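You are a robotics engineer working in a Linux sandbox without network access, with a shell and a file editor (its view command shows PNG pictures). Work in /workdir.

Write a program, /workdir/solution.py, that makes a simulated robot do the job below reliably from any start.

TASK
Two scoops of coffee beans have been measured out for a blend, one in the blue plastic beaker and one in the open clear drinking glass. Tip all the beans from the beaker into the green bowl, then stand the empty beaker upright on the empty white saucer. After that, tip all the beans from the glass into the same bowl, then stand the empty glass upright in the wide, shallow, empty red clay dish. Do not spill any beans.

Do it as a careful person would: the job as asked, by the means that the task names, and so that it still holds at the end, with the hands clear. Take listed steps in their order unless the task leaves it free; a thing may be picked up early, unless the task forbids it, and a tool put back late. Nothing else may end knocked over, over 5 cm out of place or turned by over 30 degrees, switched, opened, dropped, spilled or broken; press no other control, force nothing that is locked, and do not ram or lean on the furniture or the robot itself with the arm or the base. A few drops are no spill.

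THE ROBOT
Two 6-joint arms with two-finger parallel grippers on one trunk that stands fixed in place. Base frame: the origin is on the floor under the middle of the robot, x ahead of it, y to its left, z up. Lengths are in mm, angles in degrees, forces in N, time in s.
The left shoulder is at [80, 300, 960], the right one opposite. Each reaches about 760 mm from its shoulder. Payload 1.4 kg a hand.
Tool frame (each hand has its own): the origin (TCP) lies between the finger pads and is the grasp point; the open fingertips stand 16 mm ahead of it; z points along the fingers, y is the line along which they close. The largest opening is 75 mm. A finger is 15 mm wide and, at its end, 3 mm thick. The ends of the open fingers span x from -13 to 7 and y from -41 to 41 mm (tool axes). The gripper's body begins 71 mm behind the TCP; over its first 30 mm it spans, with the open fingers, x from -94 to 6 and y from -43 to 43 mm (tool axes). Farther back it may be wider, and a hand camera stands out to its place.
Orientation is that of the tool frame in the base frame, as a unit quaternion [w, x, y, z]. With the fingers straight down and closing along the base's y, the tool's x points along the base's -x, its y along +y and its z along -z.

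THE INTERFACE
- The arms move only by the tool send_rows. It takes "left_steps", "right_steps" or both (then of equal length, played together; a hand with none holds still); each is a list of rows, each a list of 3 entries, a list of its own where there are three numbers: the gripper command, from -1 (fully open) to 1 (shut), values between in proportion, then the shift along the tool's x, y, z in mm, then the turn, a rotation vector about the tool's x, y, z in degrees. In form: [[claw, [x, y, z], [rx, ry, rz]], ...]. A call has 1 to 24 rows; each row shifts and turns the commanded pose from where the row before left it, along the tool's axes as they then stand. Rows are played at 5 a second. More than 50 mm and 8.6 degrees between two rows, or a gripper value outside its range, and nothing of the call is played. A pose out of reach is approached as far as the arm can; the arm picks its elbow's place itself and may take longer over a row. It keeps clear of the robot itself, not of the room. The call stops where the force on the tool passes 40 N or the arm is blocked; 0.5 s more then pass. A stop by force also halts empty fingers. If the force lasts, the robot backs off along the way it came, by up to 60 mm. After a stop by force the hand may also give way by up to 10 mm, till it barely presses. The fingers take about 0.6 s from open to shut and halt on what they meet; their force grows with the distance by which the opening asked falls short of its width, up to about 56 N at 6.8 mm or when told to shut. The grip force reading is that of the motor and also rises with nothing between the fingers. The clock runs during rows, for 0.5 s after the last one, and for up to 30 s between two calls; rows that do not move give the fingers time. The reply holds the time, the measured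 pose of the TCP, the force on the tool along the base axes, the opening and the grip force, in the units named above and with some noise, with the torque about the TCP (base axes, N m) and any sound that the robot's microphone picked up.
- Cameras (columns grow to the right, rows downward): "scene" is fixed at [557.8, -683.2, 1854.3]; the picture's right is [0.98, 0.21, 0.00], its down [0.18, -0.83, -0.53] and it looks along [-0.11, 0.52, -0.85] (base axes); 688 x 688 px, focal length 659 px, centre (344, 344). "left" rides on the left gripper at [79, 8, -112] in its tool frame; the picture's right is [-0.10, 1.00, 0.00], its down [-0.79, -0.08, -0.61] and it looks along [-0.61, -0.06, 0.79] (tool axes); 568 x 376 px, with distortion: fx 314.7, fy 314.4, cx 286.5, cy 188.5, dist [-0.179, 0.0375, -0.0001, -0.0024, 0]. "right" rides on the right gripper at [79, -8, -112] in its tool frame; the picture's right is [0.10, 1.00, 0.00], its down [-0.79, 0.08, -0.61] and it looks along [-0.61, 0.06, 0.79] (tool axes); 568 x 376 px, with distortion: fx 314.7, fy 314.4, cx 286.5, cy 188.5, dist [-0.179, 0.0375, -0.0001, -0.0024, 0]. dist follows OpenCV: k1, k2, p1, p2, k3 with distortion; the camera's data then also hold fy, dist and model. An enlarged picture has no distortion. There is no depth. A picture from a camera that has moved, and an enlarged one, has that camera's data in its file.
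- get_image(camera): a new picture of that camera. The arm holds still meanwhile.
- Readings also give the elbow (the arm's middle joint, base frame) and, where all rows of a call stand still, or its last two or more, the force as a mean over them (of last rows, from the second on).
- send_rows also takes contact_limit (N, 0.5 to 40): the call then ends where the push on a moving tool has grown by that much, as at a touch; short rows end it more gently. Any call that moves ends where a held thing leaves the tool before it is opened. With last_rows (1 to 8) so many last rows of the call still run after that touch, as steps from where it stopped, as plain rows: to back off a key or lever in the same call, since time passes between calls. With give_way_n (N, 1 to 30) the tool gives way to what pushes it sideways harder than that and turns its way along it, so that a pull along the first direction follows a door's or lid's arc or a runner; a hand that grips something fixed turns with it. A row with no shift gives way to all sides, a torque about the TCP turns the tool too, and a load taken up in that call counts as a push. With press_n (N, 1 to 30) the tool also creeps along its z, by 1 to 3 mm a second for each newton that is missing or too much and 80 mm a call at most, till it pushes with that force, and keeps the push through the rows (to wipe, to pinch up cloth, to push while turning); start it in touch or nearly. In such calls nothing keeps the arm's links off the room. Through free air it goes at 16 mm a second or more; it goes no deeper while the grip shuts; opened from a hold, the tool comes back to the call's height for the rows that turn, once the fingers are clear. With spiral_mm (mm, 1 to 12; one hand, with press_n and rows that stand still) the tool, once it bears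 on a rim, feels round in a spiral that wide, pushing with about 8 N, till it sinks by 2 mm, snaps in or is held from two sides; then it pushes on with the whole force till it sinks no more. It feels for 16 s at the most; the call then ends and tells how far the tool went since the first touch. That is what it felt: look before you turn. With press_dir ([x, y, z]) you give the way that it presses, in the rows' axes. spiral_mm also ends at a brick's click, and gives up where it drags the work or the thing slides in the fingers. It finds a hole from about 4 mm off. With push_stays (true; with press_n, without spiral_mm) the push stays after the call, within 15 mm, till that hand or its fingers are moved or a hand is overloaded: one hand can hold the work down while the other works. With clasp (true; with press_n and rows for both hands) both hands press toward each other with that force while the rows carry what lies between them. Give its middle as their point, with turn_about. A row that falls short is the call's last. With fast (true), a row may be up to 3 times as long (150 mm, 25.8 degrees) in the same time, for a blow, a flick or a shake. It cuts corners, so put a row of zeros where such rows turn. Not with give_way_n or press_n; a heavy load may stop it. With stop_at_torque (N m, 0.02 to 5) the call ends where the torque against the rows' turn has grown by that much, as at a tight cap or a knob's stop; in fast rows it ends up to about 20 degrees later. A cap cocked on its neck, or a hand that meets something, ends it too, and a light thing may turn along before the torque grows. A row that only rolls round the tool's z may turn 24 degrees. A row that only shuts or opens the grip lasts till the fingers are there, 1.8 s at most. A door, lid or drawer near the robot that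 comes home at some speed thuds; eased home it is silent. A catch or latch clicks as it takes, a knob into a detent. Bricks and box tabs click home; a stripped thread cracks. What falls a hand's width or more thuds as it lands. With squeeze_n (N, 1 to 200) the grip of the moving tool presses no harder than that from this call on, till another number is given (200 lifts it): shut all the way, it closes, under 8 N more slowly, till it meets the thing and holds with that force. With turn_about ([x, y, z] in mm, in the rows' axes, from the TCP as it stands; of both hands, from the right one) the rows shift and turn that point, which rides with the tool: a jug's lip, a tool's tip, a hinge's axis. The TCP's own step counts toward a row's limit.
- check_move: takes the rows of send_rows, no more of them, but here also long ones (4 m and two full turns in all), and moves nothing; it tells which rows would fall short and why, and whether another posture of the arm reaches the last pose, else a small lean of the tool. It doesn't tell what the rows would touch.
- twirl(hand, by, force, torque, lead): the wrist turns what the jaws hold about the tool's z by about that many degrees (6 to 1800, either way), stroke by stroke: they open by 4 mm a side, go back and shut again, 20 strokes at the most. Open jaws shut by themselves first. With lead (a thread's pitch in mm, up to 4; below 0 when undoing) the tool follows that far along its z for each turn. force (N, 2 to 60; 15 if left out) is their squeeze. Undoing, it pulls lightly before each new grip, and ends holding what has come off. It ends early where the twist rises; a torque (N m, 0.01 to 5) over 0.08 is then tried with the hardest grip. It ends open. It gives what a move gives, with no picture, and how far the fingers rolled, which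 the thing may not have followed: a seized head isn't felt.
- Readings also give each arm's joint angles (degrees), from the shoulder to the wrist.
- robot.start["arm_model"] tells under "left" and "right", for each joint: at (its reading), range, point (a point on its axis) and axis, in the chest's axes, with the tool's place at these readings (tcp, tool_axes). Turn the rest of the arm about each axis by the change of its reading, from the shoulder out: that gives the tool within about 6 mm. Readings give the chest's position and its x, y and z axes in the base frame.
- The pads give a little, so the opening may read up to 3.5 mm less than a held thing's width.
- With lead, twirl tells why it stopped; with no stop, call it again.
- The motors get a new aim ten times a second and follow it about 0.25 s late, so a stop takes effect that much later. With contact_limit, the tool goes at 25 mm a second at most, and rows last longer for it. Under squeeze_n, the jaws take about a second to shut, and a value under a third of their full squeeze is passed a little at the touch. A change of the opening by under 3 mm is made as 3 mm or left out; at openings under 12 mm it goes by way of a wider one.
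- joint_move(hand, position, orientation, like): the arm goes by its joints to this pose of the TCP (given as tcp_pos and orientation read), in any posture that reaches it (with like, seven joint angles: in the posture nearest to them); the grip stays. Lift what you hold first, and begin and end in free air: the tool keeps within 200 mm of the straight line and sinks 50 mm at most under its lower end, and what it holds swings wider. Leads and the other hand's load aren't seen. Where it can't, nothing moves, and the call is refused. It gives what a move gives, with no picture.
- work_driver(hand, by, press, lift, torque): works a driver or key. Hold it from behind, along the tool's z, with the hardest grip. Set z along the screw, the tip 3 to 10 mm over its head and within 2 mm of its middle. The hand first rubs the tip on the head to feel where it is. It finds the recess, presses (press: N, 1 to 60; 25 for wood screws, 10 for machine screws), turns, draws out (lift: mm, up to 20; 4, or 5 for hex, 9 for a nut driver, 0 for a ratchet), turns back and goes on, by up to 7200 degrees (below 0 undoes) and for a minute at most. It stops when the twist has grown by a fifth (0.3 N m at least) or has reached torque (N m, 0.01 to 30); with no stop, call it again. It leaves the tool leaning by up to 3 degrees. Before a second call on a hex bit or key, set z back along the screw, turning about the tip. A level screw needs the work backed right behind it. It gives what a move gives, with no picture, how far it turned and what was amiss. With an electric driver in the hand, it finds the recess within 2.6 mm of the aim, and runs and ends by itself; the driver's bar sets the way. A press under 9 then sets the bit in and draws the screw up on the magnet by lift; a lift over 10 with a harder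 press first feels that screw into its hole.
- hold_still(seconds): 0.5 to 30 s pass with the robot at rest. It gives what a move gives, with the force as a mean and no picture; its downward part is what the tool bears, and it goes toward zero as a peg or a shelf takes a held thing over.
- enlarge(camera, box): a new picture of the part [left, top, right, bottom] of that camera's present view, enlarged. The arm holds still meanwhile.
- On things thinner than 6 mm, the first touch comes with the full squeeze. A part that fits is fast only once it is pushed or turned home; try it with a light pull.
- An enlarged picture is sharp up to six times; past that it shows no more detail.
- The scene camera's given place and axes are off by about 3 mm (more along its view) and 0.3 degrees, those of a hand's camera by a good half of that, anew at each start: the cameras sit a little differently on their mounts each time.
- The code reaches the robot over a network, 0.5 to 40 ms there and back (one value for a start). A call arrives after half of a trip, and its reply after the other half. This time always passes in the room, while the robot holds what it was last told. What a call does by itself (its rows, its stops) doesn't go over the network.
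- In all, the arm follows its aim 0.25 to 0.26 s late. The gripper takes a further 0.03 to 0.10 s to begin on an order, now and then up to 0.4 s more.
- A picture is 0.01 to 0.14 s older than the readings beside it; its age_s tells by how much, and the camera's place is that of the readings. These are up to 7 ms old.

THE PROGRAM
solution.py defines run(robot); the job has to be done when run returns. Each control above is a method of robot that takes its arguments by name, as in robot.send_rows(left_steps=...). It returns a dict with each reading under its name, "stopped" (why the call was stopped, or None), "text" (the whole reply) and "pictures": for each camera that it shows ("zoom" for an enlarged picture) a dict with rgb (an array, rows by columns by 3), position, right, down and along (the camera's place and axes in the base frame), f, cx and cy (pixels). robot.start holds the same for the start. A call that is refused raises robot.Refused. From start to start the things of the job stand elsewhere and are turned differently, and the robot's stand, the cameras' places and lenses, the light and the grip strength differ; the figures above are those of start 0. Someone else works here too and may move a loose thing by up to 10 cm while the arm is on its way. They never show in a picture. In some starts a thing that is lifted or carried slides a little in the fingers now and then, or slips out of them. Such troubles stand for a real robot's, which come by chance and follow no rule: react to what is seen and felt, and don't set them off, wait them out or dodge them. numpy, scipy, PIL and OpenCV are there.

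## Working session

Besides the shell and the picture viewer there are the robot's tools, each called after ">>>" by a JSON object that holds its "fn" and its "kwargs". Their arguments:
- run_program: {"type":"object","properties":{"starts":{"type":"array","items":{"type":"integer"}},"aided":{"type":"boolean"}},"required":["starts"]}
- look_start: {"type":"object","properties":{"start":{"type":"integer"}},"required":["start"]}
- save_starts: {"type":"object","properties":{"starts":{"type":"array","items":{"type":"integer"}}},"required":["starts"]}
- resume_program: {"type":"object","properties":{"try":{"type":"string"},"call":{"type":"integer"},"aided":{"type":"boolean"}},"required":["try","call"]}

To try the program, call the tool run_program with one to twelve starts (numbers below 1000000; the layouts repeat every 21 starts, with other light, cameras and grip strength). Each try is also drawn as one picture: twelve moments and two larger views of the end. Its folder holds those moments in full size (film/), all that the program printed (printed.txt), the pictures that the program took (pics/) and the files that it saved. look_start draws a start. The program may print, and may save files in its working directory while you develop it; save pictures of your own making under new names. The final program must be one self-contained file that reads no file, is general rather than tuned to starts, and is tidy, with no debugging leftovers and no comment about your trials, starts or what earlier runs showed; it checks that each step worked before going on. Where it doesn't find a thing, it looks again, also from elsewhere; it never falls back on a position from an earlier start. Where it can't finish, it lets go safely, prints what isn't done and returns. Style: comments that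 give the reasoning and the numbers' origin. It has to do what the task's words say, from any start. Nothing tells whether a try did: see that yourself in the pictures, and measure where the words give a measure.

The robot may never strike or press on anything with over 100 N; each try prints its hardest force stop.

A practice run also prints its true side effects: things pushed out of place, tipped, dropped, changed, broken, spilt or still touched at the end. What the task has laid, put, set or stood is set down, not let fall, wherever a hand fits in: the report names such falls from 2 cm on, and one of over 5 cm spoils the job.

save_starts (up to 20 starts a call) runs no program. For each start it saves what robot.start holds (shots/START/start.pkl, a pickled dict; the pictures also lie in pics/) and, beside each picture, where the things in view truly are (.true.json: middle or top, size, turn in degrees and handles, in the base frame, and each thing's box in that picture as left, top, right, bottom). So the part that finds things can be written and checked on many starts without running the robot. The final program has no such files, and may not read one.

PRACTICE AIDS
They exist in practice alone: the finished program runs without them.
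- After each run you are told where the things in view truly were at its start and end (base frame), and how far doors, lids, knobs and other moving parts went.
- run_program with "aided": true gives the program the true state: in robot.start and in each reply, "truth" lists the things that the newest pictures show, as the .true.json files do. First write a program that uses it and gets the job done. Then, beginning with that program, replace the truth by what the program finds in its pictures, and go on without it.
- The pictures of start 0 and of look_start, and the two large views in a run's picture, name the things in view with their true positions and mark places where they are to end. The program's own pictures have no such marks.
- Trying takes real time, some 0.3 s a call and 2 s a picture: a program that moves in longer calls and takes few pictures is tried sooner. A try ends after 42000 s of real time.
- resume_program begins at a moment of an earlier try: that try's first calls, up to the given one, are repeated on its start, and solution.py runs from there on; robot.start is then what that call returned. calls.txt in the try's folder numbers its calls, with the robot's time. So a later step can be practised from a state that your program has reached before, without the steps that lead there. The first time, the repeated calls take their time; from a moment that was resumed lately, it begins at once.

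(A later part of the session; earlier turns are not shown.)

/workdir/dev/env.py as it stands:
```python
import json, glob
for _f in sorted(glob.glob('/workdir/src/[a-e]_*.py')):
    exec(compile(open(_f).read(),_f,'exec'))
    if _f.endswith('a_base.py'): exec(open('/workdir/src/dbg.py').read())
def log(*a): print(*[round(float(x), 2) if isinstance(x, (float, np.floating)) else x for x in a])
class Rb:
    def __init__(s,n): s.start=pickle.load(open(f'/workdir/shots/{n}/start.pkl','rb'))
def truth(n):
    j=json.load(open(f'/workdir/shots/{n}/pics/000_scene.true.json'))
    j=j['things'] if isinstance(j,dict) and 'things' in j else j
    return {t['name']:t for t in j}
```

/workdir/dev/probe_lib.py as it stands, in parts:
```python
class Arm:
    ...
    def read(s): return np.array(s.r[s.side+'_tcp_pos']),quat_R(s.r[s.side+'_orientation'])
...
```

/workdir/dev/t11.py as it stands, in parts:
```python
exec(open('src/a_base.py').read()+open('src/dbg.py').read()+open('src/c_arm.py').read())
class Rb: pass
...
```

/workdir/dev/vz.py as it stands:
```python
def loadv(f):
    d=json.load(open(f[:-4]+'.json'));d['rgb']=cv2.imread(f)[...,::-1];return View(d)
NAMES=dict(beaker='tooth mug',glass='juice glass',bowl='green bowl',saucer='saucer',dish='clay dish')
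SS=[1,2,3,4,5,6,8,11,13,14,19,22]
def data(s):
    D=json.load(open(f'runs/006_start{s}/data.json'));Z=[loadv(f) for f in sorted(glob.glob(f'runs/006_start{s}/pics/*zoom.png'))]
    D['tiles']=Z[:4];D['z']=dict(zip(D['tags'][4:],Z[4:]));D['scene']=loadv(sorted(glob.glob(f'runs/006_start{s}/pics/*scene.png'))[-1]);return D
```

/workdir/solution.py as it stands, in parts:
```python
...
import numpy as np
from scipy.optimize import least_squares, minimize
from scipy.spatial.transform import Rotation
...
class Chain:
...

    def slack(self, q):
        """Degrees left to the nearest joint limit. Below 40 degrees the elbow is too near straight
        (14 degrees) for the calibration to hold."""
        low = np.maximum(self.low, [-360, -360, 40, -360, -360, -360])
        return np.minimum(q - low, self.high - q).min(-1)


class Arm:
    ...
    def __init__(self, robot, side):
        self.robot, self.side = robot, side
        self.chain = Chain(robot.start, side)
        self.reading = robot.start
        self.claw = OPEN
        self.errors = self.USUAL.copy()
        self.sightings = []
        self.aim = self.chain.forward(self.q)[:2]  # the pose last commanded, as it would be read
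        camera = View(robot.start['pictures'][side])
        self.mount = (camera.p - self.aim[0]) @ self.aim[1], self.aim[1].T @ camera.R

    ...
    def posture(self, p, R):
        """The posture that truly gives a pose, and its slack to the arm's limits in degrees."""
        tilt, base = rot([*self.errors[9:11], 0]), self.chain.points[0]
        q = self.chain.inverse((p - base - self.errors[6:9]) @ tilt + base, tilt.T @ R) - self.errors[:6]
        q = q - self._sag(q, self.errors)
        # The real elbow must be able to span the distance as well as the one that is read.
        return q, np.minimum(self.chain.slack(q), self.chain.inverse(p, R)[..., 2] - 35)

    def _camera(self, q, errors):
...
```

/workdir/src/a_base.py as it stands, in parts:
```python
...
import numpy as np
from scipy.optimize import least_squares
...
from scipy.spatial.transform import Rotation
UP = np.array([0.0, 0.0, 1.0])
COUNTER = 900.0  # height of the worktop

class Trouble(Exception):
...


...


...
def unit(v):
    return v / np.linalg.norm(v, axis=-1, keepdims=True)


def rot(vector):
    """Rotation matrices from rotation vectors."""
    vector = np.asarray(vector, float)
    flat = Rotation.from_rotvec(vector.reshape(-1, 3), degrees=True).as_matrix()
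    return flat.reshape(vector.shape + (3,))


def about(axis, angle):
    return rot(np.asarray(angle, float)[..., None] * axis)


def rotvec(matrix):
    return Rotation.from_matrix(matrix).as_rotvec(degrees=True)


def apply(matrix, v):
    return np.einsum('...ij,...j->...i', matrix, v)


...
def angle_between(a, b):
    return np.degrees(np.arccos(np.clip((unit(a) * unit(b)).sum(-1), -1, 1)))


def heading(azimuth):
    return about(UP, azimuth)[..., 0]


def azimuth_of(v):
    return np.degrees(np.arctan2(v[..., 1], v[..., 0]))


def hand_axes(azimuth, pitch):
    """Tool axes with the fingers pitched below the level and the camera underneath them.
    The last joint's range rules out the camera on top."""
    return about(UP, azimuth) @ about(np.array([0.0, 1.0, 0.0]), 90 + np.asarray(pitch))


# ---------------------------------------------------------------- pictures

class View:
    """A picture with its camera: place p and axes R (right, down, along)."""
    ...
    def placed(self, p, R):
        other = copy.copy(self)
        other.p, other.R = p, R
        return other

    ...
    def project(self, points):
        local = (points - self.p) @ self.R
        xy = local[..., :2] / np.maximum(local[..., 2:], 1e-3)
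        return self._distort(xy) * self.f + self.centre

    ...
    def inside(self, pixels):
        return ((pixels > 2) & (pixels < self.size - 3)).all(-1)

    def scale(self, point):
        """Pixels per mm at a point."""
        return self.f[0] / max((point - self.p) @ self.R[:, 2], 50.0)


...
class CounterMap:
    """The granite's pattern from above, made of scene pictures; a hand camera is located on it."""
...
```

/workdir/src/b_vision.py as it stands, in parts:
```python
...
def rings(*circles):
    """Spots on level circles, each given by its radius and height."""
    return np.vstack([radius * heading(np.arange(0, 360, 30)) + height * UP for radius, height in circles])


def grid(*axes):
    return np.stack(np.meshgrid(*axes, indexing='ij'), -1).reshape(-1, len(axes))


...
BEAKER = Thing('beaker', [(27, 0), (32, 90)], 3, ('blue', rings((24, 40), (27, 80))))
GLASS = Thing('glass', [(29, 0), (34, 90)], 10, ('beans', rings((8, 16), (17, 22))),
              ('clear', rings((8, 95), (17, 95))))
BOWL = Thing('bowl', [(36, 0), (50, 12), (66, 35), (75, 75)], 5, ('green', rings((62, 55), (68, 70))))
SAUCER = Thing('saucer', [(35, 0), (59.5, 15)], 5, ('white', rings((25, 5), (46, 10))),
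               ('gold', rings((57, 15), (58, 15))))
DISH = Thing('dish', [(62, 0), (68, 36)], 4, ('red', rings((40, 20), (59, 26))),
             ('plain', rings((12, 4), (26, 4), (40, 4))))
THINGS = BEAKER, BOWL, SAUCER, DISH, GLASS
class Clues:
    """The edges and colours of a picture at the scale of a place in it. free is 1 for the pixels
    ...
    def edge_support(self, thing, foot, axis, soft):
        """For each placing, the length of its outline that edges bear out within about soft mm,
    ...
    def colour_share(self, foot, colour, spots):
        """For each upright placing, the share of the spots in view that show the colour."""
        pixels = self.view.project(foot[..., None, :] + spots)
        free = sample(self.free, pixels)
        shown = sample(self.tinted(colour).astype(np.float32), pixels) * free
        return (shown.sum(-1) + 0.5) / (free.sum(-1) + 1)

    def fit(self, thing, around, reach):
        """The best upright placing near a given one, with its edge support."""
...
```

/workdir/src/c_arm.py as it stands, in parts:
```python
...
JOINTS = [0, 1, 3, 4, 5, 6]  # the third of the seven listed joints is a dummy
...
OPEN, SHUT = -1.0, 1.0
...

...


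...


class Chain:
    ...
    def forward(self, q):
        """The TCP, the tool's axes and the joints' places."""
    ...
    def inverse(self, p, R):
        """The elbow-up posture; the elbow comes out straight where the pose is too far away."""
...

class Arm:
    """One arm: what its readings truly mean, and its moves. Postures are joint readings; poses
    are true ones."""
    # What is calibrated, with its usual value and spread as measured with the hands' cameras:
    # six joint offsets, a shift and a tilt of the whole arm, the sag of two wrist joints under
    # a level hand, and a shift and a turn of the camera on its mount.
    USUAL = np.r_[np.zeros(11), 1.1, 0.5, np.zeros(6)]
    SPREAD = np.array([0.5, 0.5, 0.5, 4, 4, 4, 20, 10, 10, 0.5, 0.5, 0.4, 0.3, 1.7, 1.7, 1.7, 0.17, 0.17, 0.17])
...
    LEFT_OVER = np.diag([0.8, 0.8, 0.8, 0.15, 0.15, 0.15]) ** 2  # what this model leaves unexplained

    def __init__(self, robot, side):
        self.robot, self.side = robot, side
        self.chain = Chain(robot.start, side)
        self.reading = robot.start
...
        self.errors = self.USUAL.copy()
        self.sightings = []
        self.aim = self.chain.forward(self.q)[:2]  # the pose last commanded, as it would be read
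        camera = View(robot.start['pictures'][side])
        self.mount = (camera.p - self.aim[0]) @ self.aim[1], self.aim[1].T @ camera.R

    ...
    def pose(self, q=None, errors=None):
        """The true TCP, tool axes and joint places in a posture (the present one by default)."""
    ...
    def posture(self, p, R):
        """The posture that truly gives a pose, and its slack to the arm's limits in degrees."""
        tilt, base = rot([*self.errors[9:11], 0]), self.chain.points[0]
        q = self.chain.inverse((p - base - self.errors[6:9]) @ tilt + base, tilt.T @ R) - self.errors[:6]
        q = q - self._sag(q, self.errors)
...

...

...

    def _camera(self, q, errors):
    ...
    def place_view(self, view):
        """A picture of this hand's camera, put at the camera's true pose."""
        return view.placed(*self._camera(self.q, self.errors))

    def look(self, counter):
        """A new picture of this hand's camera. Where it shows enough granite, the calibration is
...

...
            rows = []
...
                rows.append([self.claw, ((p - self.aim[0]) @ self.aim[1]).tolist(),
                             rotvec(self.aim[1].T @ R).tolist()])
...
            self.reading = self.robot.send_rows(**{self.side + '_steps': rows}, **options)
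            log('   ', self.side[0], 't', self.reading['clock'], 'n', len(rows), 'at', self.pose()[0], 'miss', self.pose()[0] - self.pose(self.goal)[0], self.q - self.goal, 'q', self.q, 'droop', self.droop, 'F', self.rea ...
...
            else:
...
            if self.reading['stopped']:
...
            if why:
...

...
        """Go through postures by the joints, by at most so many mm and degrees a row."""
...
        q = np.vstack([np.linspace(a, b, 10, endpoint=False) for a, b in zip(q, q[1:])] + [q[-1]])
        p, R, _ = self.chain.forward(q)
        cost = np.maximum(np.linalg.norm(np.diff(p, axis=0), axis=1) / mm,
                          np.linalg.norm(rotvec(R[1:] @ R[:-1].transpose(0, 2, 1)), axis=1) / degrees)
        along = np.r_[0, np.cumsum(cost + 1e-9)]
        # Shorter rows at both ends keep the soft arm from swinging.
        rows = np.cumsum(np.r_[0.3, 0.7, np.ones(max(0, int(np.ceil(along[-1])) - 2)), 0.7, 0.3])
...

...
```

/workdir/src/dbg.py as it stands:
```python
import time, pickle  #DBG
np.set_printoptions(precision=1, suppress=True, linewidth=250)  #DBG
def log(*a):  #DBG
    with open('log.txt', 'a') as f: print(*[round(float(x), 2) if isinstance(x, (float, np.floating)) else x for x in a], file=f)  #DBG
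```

```bash
cd /workdir && sed -i 's/mottle > CLEAR/mottle > 0.07/; /^CLEAR=/d' src/b_vision.py && python3 - <<'EOF'
s=open('src/a_base.py').read()
s=s.replace('''class Trouble(Exception):
    """A step cannot be carried out."""
''','''class Trouble(Exception):
    """The job cannot go on."""


class Setback(Trouble):
    """A step did not work, but may after a fresh look."""
''').replace("least_squares, minimize","least_squares\nfrom scipy.spatial.distance import cdist")
open('src/a_base.py','w').write(s)

s=open('src/c_arm.py').read()
s=s.replace('''OPEN, SHUT = -1.0, 1.0
''','''SHOULDER = np.array([0.0, 1, 0, 0, 0, 0])
OPEN, SHUT = -1.0, 1.0
CRUISE = COUNTER + 125  # above the tallest things within reach: the cups and a jar of 108 mm

# A cup in the hand: its foot in the tool frame, and the hand's pitch at which it is upright.
Held = namedtuple('Held', 'cup foot pitch')


def hand_balls(opening):
    """The gripper as balls (x, y, z, radius) in the tool frame, measured in pictures of it."""
    tip, knee, horn, heel = (-2, 3, 10, 6), (-52, 13, -38, 9), (-86, 18, -64, 10), (-3, 18, -63, 10)
    finger = np.vstack([np.linspace(a, b, 6) for a, b in
                        ((tip, heel), (tip, knee), (knee, horn), (heel, horn), (heel, knee))])
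    finger[:, 1] += opening / 2
    slide = grid([-80, -56, -32, -8], [-30, -10, 10, 30], [-76], [15])
    motor = grid([-44], [0], [-105, -130, -155], [31])
    stalk = grid([0, 20, 40, 60], [0], [-116], [12])
    camera = grid([87], [-8, 8], [-122], [18])
    return np.vstack([finger, finger * [1, -1, 1, 1], slide, motor, stalk, camera])
''')
a=s.index("    def slack(self, q):");b=s.index("class Arm:")
s=s[:a].rstrip()+"\n\n\n"+s[b:]
s=s.replace('''        # The real elbow must be able to span the distance as well as the one that is read.
        return q, np.minimum(self.chain.slack(q), self.chain.inverse(p, R)[..., 2] - 35)
''','''        slack = np.minimum(q - self.chain.low, self.chain.high - q).min(-1)
        # The elbow is straight at 14 degrees, and near that a millimetre of reach costs it degrees.
        elbow = np.minimum(q[..., 2], self.chain.inverse(p, R)[..., 2] + 5)
        return q, np.minimum(slack, (elbow - 28) / 2.5)

    def body(self, q):
        """The centres and radii of balls that cover the wrist, the hand and what it holds."""
        p, R, places = self.pose(q)
        balls = hand_balls(self.opening if self.held else 75)
        if self.held:
            cup, foot, pitch = self.held
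            spots = np.vstack([rings(*cup.profile), 30 * UP, 58 * UP])
            radii = np.r_[np.ones(len(spots) - 2), 29, 31]
            balls = np.vstack([balls, np.c_[foot + spots @ hand_axes(0, pitch), radii]])
        centres = p[..., None, :] + balls[:, :3] @ np.swapaxes(R, -1, -2)
        return np.concatenate([centres, places[..., 3:, :]], -2), np.r_[balls[:, 3], 42, 42, 36]

    def shadow(self):
        """Balls that cover the whole arm as it stands."""
        centres, radii = self.body(self.q)
        places = self.pose()[2]
        links = np.linspace(places[1:5], places[2:6], 8).reshape(-1, 3)
        return np.vstack([centres, links]), np.r_[radii, np.tile([50, 60, 45, 40], 8)]
''')
s=s.replace('''    LEFT_OVER = np''','''    # How far each joint trails its command through friction, a little under what the readings show.
    FRICTION = np.array([0.15, 0.45, 0.4, 0.25, 0.2, 0.15])
    LEFT_OVER = np''')
s=s.replace('''        self.claw = OPEN
''','''        self.claw, self.held = OPEN, None
        self.goal = self.q  # the posture that is wanted
        self.droop = np.zeros(6)  # how far the load holds each joint short of its command
        self.sense = np.zeros(6)  # the way that each joint last went
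''')
a=s.index("    def _send(self")
s=s[:a]+'''    def _send(self, postures, **options):
        """Command postures, one a row. Each is aimed past by what friction and load will take."""
        for first in range(0, len(postures), 24):
            rows = []
            for q in postures[first:first + 24]:
                self.sense = np.clip(self.sense + (q - self.goal) / 0.1, -1, 1)
                command = q + self.droop + self.FRICTION * self.sense
                p, R, _ = self.chain.forward(np.clip(command, self.chain.low + 0.5, self.chain.high - 0.5))
                rows.append([self.claw, ((p - self.aim[0]) @ self.aim[1]).tolist(),
                             rotvec(self.aim[1].T @ R).tolist()])
                self.goal, self.aim = q, (p, R)
            self.reading = self.robot.send_rows(**{self.side + '_steps': rows}, **options)
            log('   ', self.side[0], 't', self.reading['clock'], 'n', len(rows), 'at', self.pose()[0], 'miss', self.pose()[0] - self.pose(self.goal)[0], self.q - self.goal, 'q', self.q, 'droop', self.droop, 'F', self.reading[self.side + '_ft_force'], 'op', self.opening, self.reading['stopped'] or '', [l for l in self.reading['text'].split('\\n') if not l.startswith(('left_', 'right_', 'chest', 'clock', 'left joints', 'right joints'))] or '')  #DBG
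            if self.held and self.opening < 40:  # the cups are at least 54 mm wide
                name, self.held, self.droop = self.held.cup.name, None, np.zeros(6)
                why = f'the {name} slipped out of the fingers'
            else:
                why = self.reading['stopped']
            if self.reading['stopped']:
                self.goal, self.aim = self.q, self.chain.forward(self.q)[:2]
            if why:
                raise Setback(why)

    def play(self, postures, mm=22.0, degrees=6.0):
        """Go through postures by the joints, by at most so many mm and degrees a row."""
        q = np.vstack([self.goal, postures])
        q = np.vstack([np.linspace(a, b, 10, endpoint=False) for a, b in zip(q, q[1:])] + [q[-1]])
        p, R, _ = self.chain.forward(q)
        cost = np.maximum(np.linalg.norm(np.diff(p, axis=0), axis=1) / mm,
                          np.linalg.norm(rotvec(R[1:] @ R[:-1].transpose(0, 2, 1)), axis=1) / degrees)
        along = np.r_[0, np.cumsum(cost + 1e-9)]
        # Shorter rows at both ends keep the soft arm from swinging.
        rows = np.cumsum(np.r_[0.3, 0.7, np.ones(max(0, int(np.ceil(along[-1])) - 2)), 0.7, 0.3])
        self._send(np.column_stack([np.interp(rows * along[-1] / rows[-1], along, joint) for joint in q.T]))

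    def settle(self, rounds=3):
        """Learn the droop from what the joints still lack, and make up for it."""
        for _ in range(rounds):
            lack = self.goal - self.q
            lack[abs(lack) < [0.12, 0.2, 0.2, 0.3, 0.25, 0.4]] = 0  # about 1.5 mm at the cup
            if not lack.any():
                return
            # A joint that has to turn back gets most of what it lacks with the friction's change.
            self.droop = self.droop + lack * np.where(lack * self.sense < 0, 0.6, 0.9)
            self.sense = np.where(lack, np.sign(lack), self.sense)
            if abs(self.droop).max() > 7:  # twice what the full glass causes
                self.droop = self.droop - lack
                raise Setback('the arm bears on something')
            self._send([self.goal])

    def line(self, p, R, mm=8.0):
        """Go straight to a pose."""
        p0, R0, _ = self.pose(self.goal)
        part = np.linspace(0, 1, 9)[1:, None]
        self.play(self.posture(p0 + part * (p - p0), rot(part * rotvec(R @ R0.T)) @ R0)[0], mm)

    def lifted(self, q, mm):
        """A posture with the hand raised by the shoulder alone. That is always within reach, and
        as the shoulder is level with the cups, the hand goes straight up and down there."""
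        p, _, places = self.pose(q)
        return q - SHOULDER * np.degrees(mm / np.linalg.norm(p - places[1]))

    def cruising(self, q):
        """A posture lifted until the hand and its cup are above everything on the counter."""
        options = self.lifted(q, np.arange(0, 250, 5)[:, None])
        centres, radii = self.body(options)
        return options[np.minimum((centres[..., 2] - radii).min(-1), CRUISE).argmax()]

    def travel(self, q):
        """Rise, and cross to above a posture."""
        self.play([self.cruising(on_way) for on_way in np.linspace(self.goal, q, 10)])

    def grip(self, claw, **options):
        self.claw = claw
        self._send([self.goal] * 3, **options)
'''
open('src/c_arm.py','w').write(s)
EOF
cat > src/d_scene.py <<'EOF'


# ---------------------------------------------------------------- keeping track of the things

class Scene:
    """Where the things stand. An eye is a camera's name with its present view."""
    # The counter as far as the arms reach, and the middles of four pictures that cover it.
    AREA = grid(np.arange(390, 820, 3.0), np.arange(-570, 500, 3.0), [COUNTER])
    TILES = grid([600], [-440, -180, 80, 340], [COUNTER])

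    def __init__(self, robot, arms):
        self.robot, self.arms = robot, arms
        self.overhead = 'scene', View(robot.get_image(camera='scene')['pictures']['scene'])
        self.counter = CounterMap([self.overhead[1]] + [self.zoom(self.overhead, tile, 260) for tile in self.TILES])
        self.places = {}  # the foot of each thing that stands
        self.emptied = set()
        self.doubted = set()

    def zoom(self, eye, point, half):
        """An enlarged picture that reaches half mm to each side of a point."""
        name, view = eye
        half = int(min(half * view.scale(point), view.size.min() / 2))
        u, v = np.clip(view.project(point), half, view.size - half).astype(int).tolist()
        zoom = View(self.robot.enlarge(camera=name, box=[u - half, v - half, u + half, v + half])['pictures']['zoom'])
        return zoom if eye is self.overhead else self.arms[name].place_view(zoom)

    def clues(self, view, thing, place):
        """A picture's clues to a thing, without what the arms and other things cover."""
        free = np.ones(view.rgb.shape[:2], np.float32)
        for arm in self.arms.values():
            for centre, radius in zip(*arm.shadow()):
                if (centre - view.p) @ view.R[:, 2] > max(3 * radius, 60):  # not those around the lens
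                    cv2.circle(free, view.project(centre).astype(int).tolist(),
                               int((radius + 3) * view.scale(centre)), 0, -1)
        for other, foot in self.places.items():
            nearer = np.linalg.norm(foot - view.p) < np.linalg.norm(place - view.p)
            stacked = np.linalg.norm(foot - place) < 40
            if other is not thing and (other.height > thing.height if stacked else nearer):
                cv2.fillConvexPoly(free, cv2.convexHull(view.project(foot + rings(*other.profile)).astype(np.int32)), 0)
        return Clues(view, place, free)

    def _close_look(self, eye, thing, place):
        return self.clues(self.zoom(eye, place + thing.height / 2 * UP, 110), thing, place)

    def _standing_height(self, thing, feet):
        """Put placings on the floor of the saucer or the dish where they lie within one."""
        feet = feet.copy()
        for seat in {SAUCER, DISH} & set(self.places) - {thing}:
            feet[np.linalg.norm(feet - self.places[seat], axis=-1) < seat.radius - 20, 2] += seat.floor
        return feet

    def search(self, eye, thing, near=None):
        """Look for a thing on the whole counter, or near a place. True if it was found."""
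        self.places.pop(thing, None)
        colour = thing.mark if thing in self.emptied else thing.colour
        area = self.AREA if near is None else self.AREA[np.linalg.norm(self.AREA - near, axis=1) < 130]
        area, hints = self._standing_height(thing, area), [np.zeros((1, 4))]
        for middle in self.TILES if near is None else [near]:
            if not eye[1].inside(eye[1].project(area[np.linalg.norm(area - middle, axis=1) < 130])).any():
                continue
            clues = self.clues(self.zoom(eye, middle, 240), thing, middle)
            feet = area[clues.view.inside(clues.view.project(area))]
            share = clues.colour_share(feet, *colour)
            feet, share = feet[share > 0.5], share[share > 0.5]
            borne, seen = clues.edge_support(thing, feet, UP, 1.3)
            hints.append(np.c_[feet, share * borne / np.maximum(seen, 300)])
        hints, best = np.vstack(hints), 0.42  # the right things rate 0.5 or more, look-alikes under 0.4
        for _ in range(5):
            *hint, strength = hints[hints[:, 3].argmax()]
            if strength < 0.2 or best > 0.7:
                break
            hints[np.linalg.norm(hints[:, :3] - hint, axis=1) < 40, 3] = 0
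            clues = self._close_look(eye, thing, np.array(hint))
            foot, borne, seen = clues.fit(thing, np.array(hint), 8)
            rating = borne / max(seen, 250) * np.sqrt(clues.colour_share(foot, *colour)
                                                      * clues.colour_share(foot, *thing.mark))
            log('  search', eye[0], thing.name, foot, 'hint', strength, 'edge', borne / max(seen, 1), seen, 'rating', rating)  #DBG
            if rating > best:
                best, self.places[thing] = rating, foot
        return thing in self.places

    def in_place(self, thing, hand_view=None):
        """Whether a thing still stands where it stood; None if no camera can tell."""
        place = self.places[thing]
        looks = [(self._close_look(self.overhead, thing, place), 3.5)]
        if hand_view:  # it judges distance less well
            looks.append((self.clues(hand_view, thing, place), 8))
        for clues, tolerance in looks:
            foot, borne, seen = clues.fit(thing, place, 14)
            log('  check', thing.name, tolerance, foot - place, 'edge', borne / max(seen, 1), seen)  #DBG
            # Chance edges bear out up to a third of a whole outline, and more of a short piece.
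            if borne > 0.33 * seen + 45:
                return np.linalg.norm(foot - place) < tolerance
            if seen > 200 and borne < 0.3 * seen:
                return False
        return None

    def verify(self, things, target=None, hand_view=None):
        """Make sure that nobody has moved things. A target that cannot be seen counts as moved, but
        only once: if it has stayed put, it will be just as hidden the next time."""
        for thing in things:
            stands = self.in_place(thing, hand_view if thing is target else None)
            if stands is None and thing is target and thing not in self.doubted:
                self.doubted.add(thing)
                raise Setback(f'the {thing.name} is out of sight')
            if stands is not None and not stands:
                raise Setback(f'the {thing.name} has been moved')


def hold_seen(arm, view):
    """How the cup sits in the hand, by the hand's camera. The flat fingers centre it, so it can
    only slide in their plane and swivel between them."""
    cup, foot, pitch = arm.held
    p, R, _ = arm.pose()
    clues = Clues(view.placed((view.p - p) @ R, R.T @ view.R), np.zeros(3), np.ones(view.rgb.shape[:2], np.float32))
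    coarse = grid(np.arange(-14, 27, 2.0), [0], np.arange(-12, 21, 2.0), np.arange(-24, 25, 2.0))
    fine = grid(*[np.arange(-1.5, 1.6, 0.5)] * 4)
    for changes, soft in (coarse, 1.2), (fine, 0.6):
        feet = foot @ about(np.array([0.0, 1.0, 0.0]), changes[:, 3]) + changes[:, :3]
        borne, seen = clues.edge_support(cup, feet, UP @ hand_axes(0, pitch + changes[:, 3]), soft)
        # It takes clearly better edges to believe in a change.
        rating = borne / (seen + 50) - 0.01 * np.minimum(np.linalg.norm(changes, axis=1), 8)
        best = rating.argmax()
        foot, pitch = feet[best], pitch + changes[best, 3]
    log('  hold', cup.name, foot, pitch, 'rating', rating[best], 'was', arm.held.foot, arm.held.pitch)  #DBG
    return Held(cup, foot * [1, 0, 1], pitch) if rating[best] > 0.3 else arm.held
EOF
cat > src/e_plan.py <<'EOF'


# ---------------------------------------------------------------- planning

STAND_OFF = 65.0  # this far back the fingertips pass the cup's rim by 20 mm
# Beans begin to fall at a tilt of 85 degrees and the last ones slide out by 122.
TILTS = np.arange(45, 136, 10)
FLOW = np.interp(TILTS, [65, 95, 115, 135], [0, 1, 1, 0.2])


def rise_needed(arm, q, places, floor, margin):
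    """How far the hand must rise from each posture to clear a level and the things by a margin."""
    centres, radii = arm.body(q)
    reach = radii + margin
    level = np.broadcast_to(floor + reach, centres.shape[:-1])
    for thing, foot in places.items():
        gap = np.maximum(np.linalg.norm(centres[..., :2] - foot[:2], axis=-1) - thing.radius, 0)
        over = foot[2] + thing.height + np.sqrt(np.maximum(reach ** 2 - gap ** 2, 0))
        level = np.where(gap < reach, np.maximum(level, over), level)
    return (level - centres[..., 2]).max(-1)


def strain(slack):
    """A cost that keeps the joints off their limits, where they could not make up for the droop."""
    return np.where(slack > 1, np.maximum(7 - slack, 0) ** 2 / 3, np.inf)


def backed_off(p, R, distance):
    """The TCP drawn back from a cup, and a little up."""
    return p - distance * heading(azimuth_of(R[..., 2])) + distance / 6 * UP


def plan_reach(arm, foot, holds, places):
    """The hand's pose for taking or leaving a cup that stands at foot. holds lists ways of
    holding it, each with a cost. Straight out from the shoulder the arm is most exact."""
    probe = copy.copy(arm)
    probe.held = None
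    turns = np.arange(-70, 71, 5)
    azimuths = azimuth_of(foot - arm.pose()[2][0]) + turns
    plans = []
    for cost, hold in holds:
        R = hand_axes(azimuths, hold.pitch)
        p = foot - R @ hold.foot
        q, slack = arm.posture(backed_off(p, R, np.linspace(0, STAND_OFF, 5)[:, None, None]), R)
        cost = cost + abs(turns) / 10 + strain(slack.min(0))
        for margin, penalty in (4, np.inf), (8, 10), (12, 4), (16, 1.5):
            cost[rise_needed(probe, q, places, COUNTER, margin).max(0) > 0] += penalty
        plans += zip(cost, p, R)
    cost, p, R = min(plans, key=lambda plan: plan[0])
    log('  reach', foot, 'cost', cost, 'turn', azimuth_of(R[:, 2]) - azimuths[14], 'pitch', np.degrees(np.arcsin(-R[2, 2])), 'height', p[2] - foot[2])  #DBG
    if np.isinf(cost):
        raise Trouble(f'the hand has no room for the {holds[0][1].cup.name} at {foot[:2].round()}')
    return p, R


def plan_pour(arm, places):
    """A posture for each of the TILTS, with the cup's lip over the bowl.

    Free at each tilt are the hand's heading, the side of the cup that the beans leave by (spout;
    0 is the front), and a small pull toward the shoulder. The cheapest smooth sequence is taken."""
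    cup, foot, pitch = arm.held
    outward = azimuth_of(places[BOWL] - arm.pose()[2][0])
    spouts = np.arange(25, 96, 5)
    turn, spout, pull = grid(np.arange(-100, 101, 5), np.r_[-spouts, spouts], [0, 10, 20]).T
    way, level = heading(outward + turn + spout), hand_axes(outward + turn, pitch)
    to_lip = level @ foot + cup.height * UP + cup.radius * way
    totals, paths = np.zeros(1), arm.goal[None, None]
    info = np.zeros((1, 1, 5))  #DBG
    for tilt, flow in zip(TILTS, FLOW):
        tip = rot(tilt * np.cross(UP, way))
        # The beans fly up to 45 mm, so the lip stays half of that short of the bowl's middle.
        lip = places[BOWL] - 22 * way - np.outer(pull + max(0, 75 - tilt), heading(outward))
        p, R = lip + BOWL.height * UP - apply(tip, to_lip), tip @ level
        rise = np.full(len(p), 30.0)
        for _ in range(2):  # the wrist's posture changes as it rises
            q, slack = arm.posture(p + np.outer(rise, UP), R)
            # At 60 mm the hand also passes over the crockery that is no part of the job.
            rise[slack > -10] += rise_needed(arm, q[slack > -10], places, COUNTER + 60, 12)
        q, slack = arm.posture(p + np.outer(rise, UP), R)
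        # Beyond a spout of 45 degrees the beans begin to run over the lower finger.
        cost = strain(slack) + flow * (rise / 10 + (np.maximum(abs(spout) - 45, 0) / 10) ** 2 + (pull / 12) ** 2)
        _i = np.c_[turn, spout, pull, rise, slack][np.isfinite(cost)]  #DBG
        q, cost = q[np.isfinite(cost)], cost[np.isfinite(cost)]
        if not len(q):
            raise Trouble('the bowl is out of reach')
        steps = cdist(q, paths[:, -1]) / 10
        links = totals + (steps / 4 if tilt == TILTS[0] else steps ** 2)
        totals = cost + links.min(1)
        paths = np.concatenate([paths[links.argmin(1)], q[:, None]], 1)
        info = np.concatenate([info[links.argmin(1)], _i[:, None]], 1)  #DBG
    log('  pour', totals.min(), 'step', cdist(paths[totals.argmin(), 1:], paths[totals.argmin(), 1:]).diagonal(1).max().round(), *[n + ' ' + ','.join('%d' % x for x in v) for n, v in zip(('turn', 'spout', 'pull', 'rise', 'slack'), info[totals.argmin(), [1, 5, 7, 8, 9, 10]].T)])  #DBG
    return paths[totals.argmin(), 1:]


def plan_showing(arm, eye):
    """A posture near the present one in which a camera at eye looks into the held cup, or None."""
    cup, foot, pitch = arm.held
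    p, R, places = arm.pose()
    turn, back = grid(np.arange(-180, 180, 5), [0, 60, 120]).T
    where = (p + R @ foot) * [1, 1, 0] + (CRUISE + 25) * UP - np.outer(back, heading(azimuth_of(p - places[0])))
    sight = unit(eye - where)
    # Tipped a little farther, it shows the corner in which the last beans would lie.
    R = rot(unit(np.cross(UP, sight)) * (angle_between(UP, sight)[:, None] + 4)) @ hand_axes(turn, pitch)
    q, slack = arm.posture(where - R @ foot, R)
    # The gripper's slide covers the back of the cup's mouth.
    covered = np.maximum(angle_between(heading(turn), sight * [1, 1, 0]) - 60, 0)
    cost = strain(slack) + covered / 5 + np.linalg.norm(q - arm.goal, axis=1) / 20
    return q[cost.argmin()] if np.isfinite(cost.min()) else None
EOF
cat > dev/t19.py <<'EOF'
exec(open('dev/env.py').read());exec(open('dev/vz.py').read())
def holds(cup): return [(c,Held(cup,np.array([5,0,-h])@hand_axes(0,t),t)) for c,t,h in ((0,26,57),(2,26,64),(4,33,66),(8,42,66),(6,20,70))]
for n in (0,1,3,4,5,8,17,18,19,20):
    T=truth(n);r=Rb(n);P={th:np.r_[T[NAMES[th.name]]['centre'][:2],900] for th in THINGS};print(n)
    for side,cup,seat in (('left',BEAKER,SAUCER),('right',GLASS,DISH)):
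        A=Arm(r,side);c=P.pop(cup);p,R=plan_reach(A,c,holds(cup),P);A.goal=A.posture(p,R)[0];A.reading=dict(A.reading);A.reading[side+'_opening']=62
        A.held=Held(cup,(c-p)@R,np.degrees(np.arcsin(-R[2,2])));t=time.time();q=plan_pour(A,P);t=time.time()-t
        P[cup]=c;del P[cup];plan_reach(A,P[seat]+seat.floor*UP,[(0,A.held)],P);P[cup]=P[seat]+seat.floor*UP
print(t)
EOF
python3 dev/t19.py | grep -v "cost 0.0 \|cost 1.5 turn -\?0.0"
```

```text
0
  pour 25.88 step 13.0 turn -35,-60,-75,-80,-75,-70 spout -45,-40,-30,-25,-25,-25 pull 0,0,0,0,0,10 rise 57,14,13,21,35,47 slack 14,13,11,8,7,5
  pour 23.35 step 12.0 turn 30,45,55,65,65,65 spout 30,35,30,25,25,25 pull 0,0,0,0,0,0 rise 58,12,13,19,33,47 slack 18,15,13,13,13,13
1
  pour 30.82 step 16.0 turn 40,55,65,70,75,60 spout 55,45,35,30,25,30 pull 0,0,0,10,20,20 rise 58,16,17,22,25,46 slack 11,9,6,6,6,5
  reach [ 605. -191.  900.] cost 2.5 turn 10.0 pitch 26.0 height 57.0
  pour 24.32 step 13.0 turn 35,60,75,80,75,70 spout 45,40,30,25,25,25 pull 0,0,0,0,0,10 rise 57,12,13,19,33,45 slack 18,17,12,8,8,8
3
  pour 94.92 step 19.0 turn -50,-70,-80,-85,-90,-90 spout -85,-70,-80,-80,-80,-80 pull 20,0,0,0,0,0 rise 73,22,52,63,73,89 slack 11,11,7,5,7,7
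  pour 25.58 step 14.0 turn 35,60,75,80,75,70 spout 45,40,30,25,25,25 pull 0,0,0,0,0,10 rise 57,12,13,19,33,45 slack 14,12,11,8,7,5
4
  pour 94.73 step 19.0 turn -50,-70,-80,-85,-90,-90 spout -85,-70,-80,-80,-80,-80 pull 20,0,0,0,0,0 rise 73,22,52,63,73,90 slack 15,11,7,5,7,8
  pour 93.94 step 19.0 turn 50,70,80,85,90,90 spout 85,70,80,80,80,80 pull 20,0,0,0,0,0 rise 73,20,50,61,71,88 slack 10,11,7,5,7,7
5
  pour 94.82 step 19.0 turn -50,-70,-80,-85,-90,-90 spout -85,-70,-80,-80,-80,-80 pull 10,0,0,0,0,0 rise 73,22,52,63,73,89 slack 6,9,7,5,7,5
  pour 25.92 step 15.0 turn 35,60,75,80,75,60 spout 45,40,30,25,25,30 pull 0,0,0,0,0,10 rise 57,12,13,19,33,49 slack 13,11,10,7,7,7
8
  pour 94.6 step 19.0 turn -50,-70,-80,-85,-90,-90 spout -85,-70,-80,-80,-80,-80 pull 20,0,0,0,0,0 rise 73,22,52,63,73,90 slack 16,11,7,5,7,8
  pour 30.36 step 16.0 turn 35,50,65,70,75,60 spout 50,45,35,30,25,30 pull 0,0,0,10,20,20 rise 57,14,15,20,23,44 slack 10,7,5,6,7,5
17
  reach [603.  97. 900.] cost 3.0 turn 15.0 pitch 26.0 height 57.0
  pour 24.75 step 13.0 turn 35,60,75,80,75,70 spout 45,40,30,25,25,25 pull 0,0,0,0,0,10 rise 57,14,12,21,35,47 slack 18,17,12,8,8,7
  pour 21.95 step 12.0 turn -10,-35,-55,-65,-65,-65 spout -45,-40,-30,-25,-25,-25 pull 0,0,0,0,0,0 rise 57,12,12,19,33,47 slack 28,23,20,19,19,13
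18
  pour 94.71 step 19.0 turn -50,-70,-80,-85,-90,-90 spout -85,-70,-80,-80,-80,-80 pull 20,0,0,0,0,0 rise 73,22,52,63,73,89 slack 11,11,7,5,7,7
  pour 94.17 step 19.0 turn 50,70,80,85,90,90 spout 85,70,80,80,80,80 pull 20,0,0,0,0,0 rise 73,20,50,61,71,87 slack 9,10,7,5,7,7
19
  pour 100.04 step 24.0 turn -35,-60,-65,-70,-70,-75 spout -85,-65,-75,-80,-85,-85 pull 10,10,0,0,0,10 rise 72,22,49,63,75,97 slack 8,7,4,3,6,5
  pour 94.03 step 20.0 turn 50,70,80,85,90,90 spout 85,70,80,80,80,80 pull 20,0,0,0,0,0 rise 73,20,50,61,71,88 slack 15,11,7,5,7,8
20
  pour 26.26 step 13.0 turn -35,-60,-75,-80,-75,-70 spout -45,-40,-30,-25,-25,-25 pull 0,0,0,0,0,10 rise 57,14,13,21,35,47 slack 15,13,12,8,7,5
  pour 25.0 step 13.0 turn 35,60,75,80,75,70 spout 45,40,30,25,25,25 pull 0,0,0,0,0,10 rise 57,12,12,19,33,45 slack 16,15,12,8,8,7
1.1746253967285156
```

```bash
cd /workdir && cat > dev/t20.py <<'EOF'
exec(open('dev/env.py').read());exec(open('dev/vz.py').read())
A=Arm(Rb(0),'left');A.reading=dict(A.reading);A.reading['left_opening']=62;cup=GLASS
for pitch,hg in ((26,57),(20,68)):
 foot=np.array([5,0,-hg])@hand_axes(0,pitch);A.held=Held(cup,foot,pitch)
 for r in (636,660,691,730):
  bowl=np.array([60+r,300,900.]);row=[]
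  for spout in range(30,121,10):
    turn,tilt=grid(np.arange(-40,101,2.5),np.arange(95,136,1.)).T;way,level=heading(turn+spout),hand_axes(turn,pitch)
    tip=rot(tilt[:,None]*np.cross(UP,way));p=bowl-22*way-[20,0,0]+75*UP-apply(tip,level@foot+90*UP+34*way);R=tip@level;rise=np.full(len(p),30.)
    for _ in range(2):
        q,sl=A.posture(p+np.outer(rise,UP),R);rise+=rise_needed(A,q,{BOWL:bowl},960,12)
    q,sl=A.posture(p+np.outer(rise,UP),R);sc=np.where(sl>2.5,tilt-rise/100,0);i=sc.argmax()
    row.append('%d:%d(t%d,h%d)'%(spout,tilt[i],turn[i],rise[i]) if sc[i] else '%d:-'%spout)
  print(pitch,r,*row)
EOF
python3 dev/t20.py
```

```text
26 636 30:130(t65,h35) 40:132(t45,h51) 50:131(t25,h59) 60:128(t5,h63) 70:121(t-15,h62) 80:135(t85,h83) 90:135(t55,h102) 100:135(t30,h123) 110:135(t7,h145) 120:135(t-12,h167)
26 660 30:- 40:122(t55,h35) 50:125(t32,h52) 60:124(t12,h59) 70:119(t-7,h60) 80:135(t85,h83) 90:135(t55,h101) 100:135(t30,h123) 110:135(t7,h145) 120:135(t-12,h167)
26 691 30:- 40:- 50:117(t45,h40) 60:118(t25,h52) 70:116(t5,h56) 80:135(t85,h82) 90:135(t55,h101) 100:135(t30,h123) 110:135(t7,h145) 120:135(t-12,h167)
26 730 30:- 40:- 50:- 60:110(t45,h41) 70:113(t22,h53) 80:118(t75,h64) 90:134(t55,h99) 100:135(t30,h123) 110:134(t7,h144) 120:109(t-10,h138)
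20 636 30:134(t65,h33) 40:135(t45,h45) 50:135(t25,h59) 60:132(t5,h67) 70:126(t-15,h69) 80:135(t90,h84) 90:135(t57,h97) 100:135(t30,h119) 110:135(t7,h143) 120:135(t-12,h166)
20 660 30:117(t77,h13) 40:128(t52,h34) 50:130(t30,h50) 60:128(t10,h62) 70:123(t-7,h65) 80:135(t92,h84) 90:135(t57,h97) 100:135(t30,h119) 110:135(t7,h143) 120:135(t-12,h166)
20 691 30:- 40:- 50:121(t42,h36) 60:123(t20,h53) 70:119(t5,h59) 80:135(t90,h84) 90:135(t60,h98) 100:135(t32,h120) 110:135(t7,h143) 120:135(t-12,h166)
20 730 30:- 40:- 50:- 60:114(t40,h38) 70:116(t17,h54) 80:114(t5,h61) 90:134(t57,h94) 100:135(t32,h120) 110:135(t7,h143) 120:130(t-17,h162)
```

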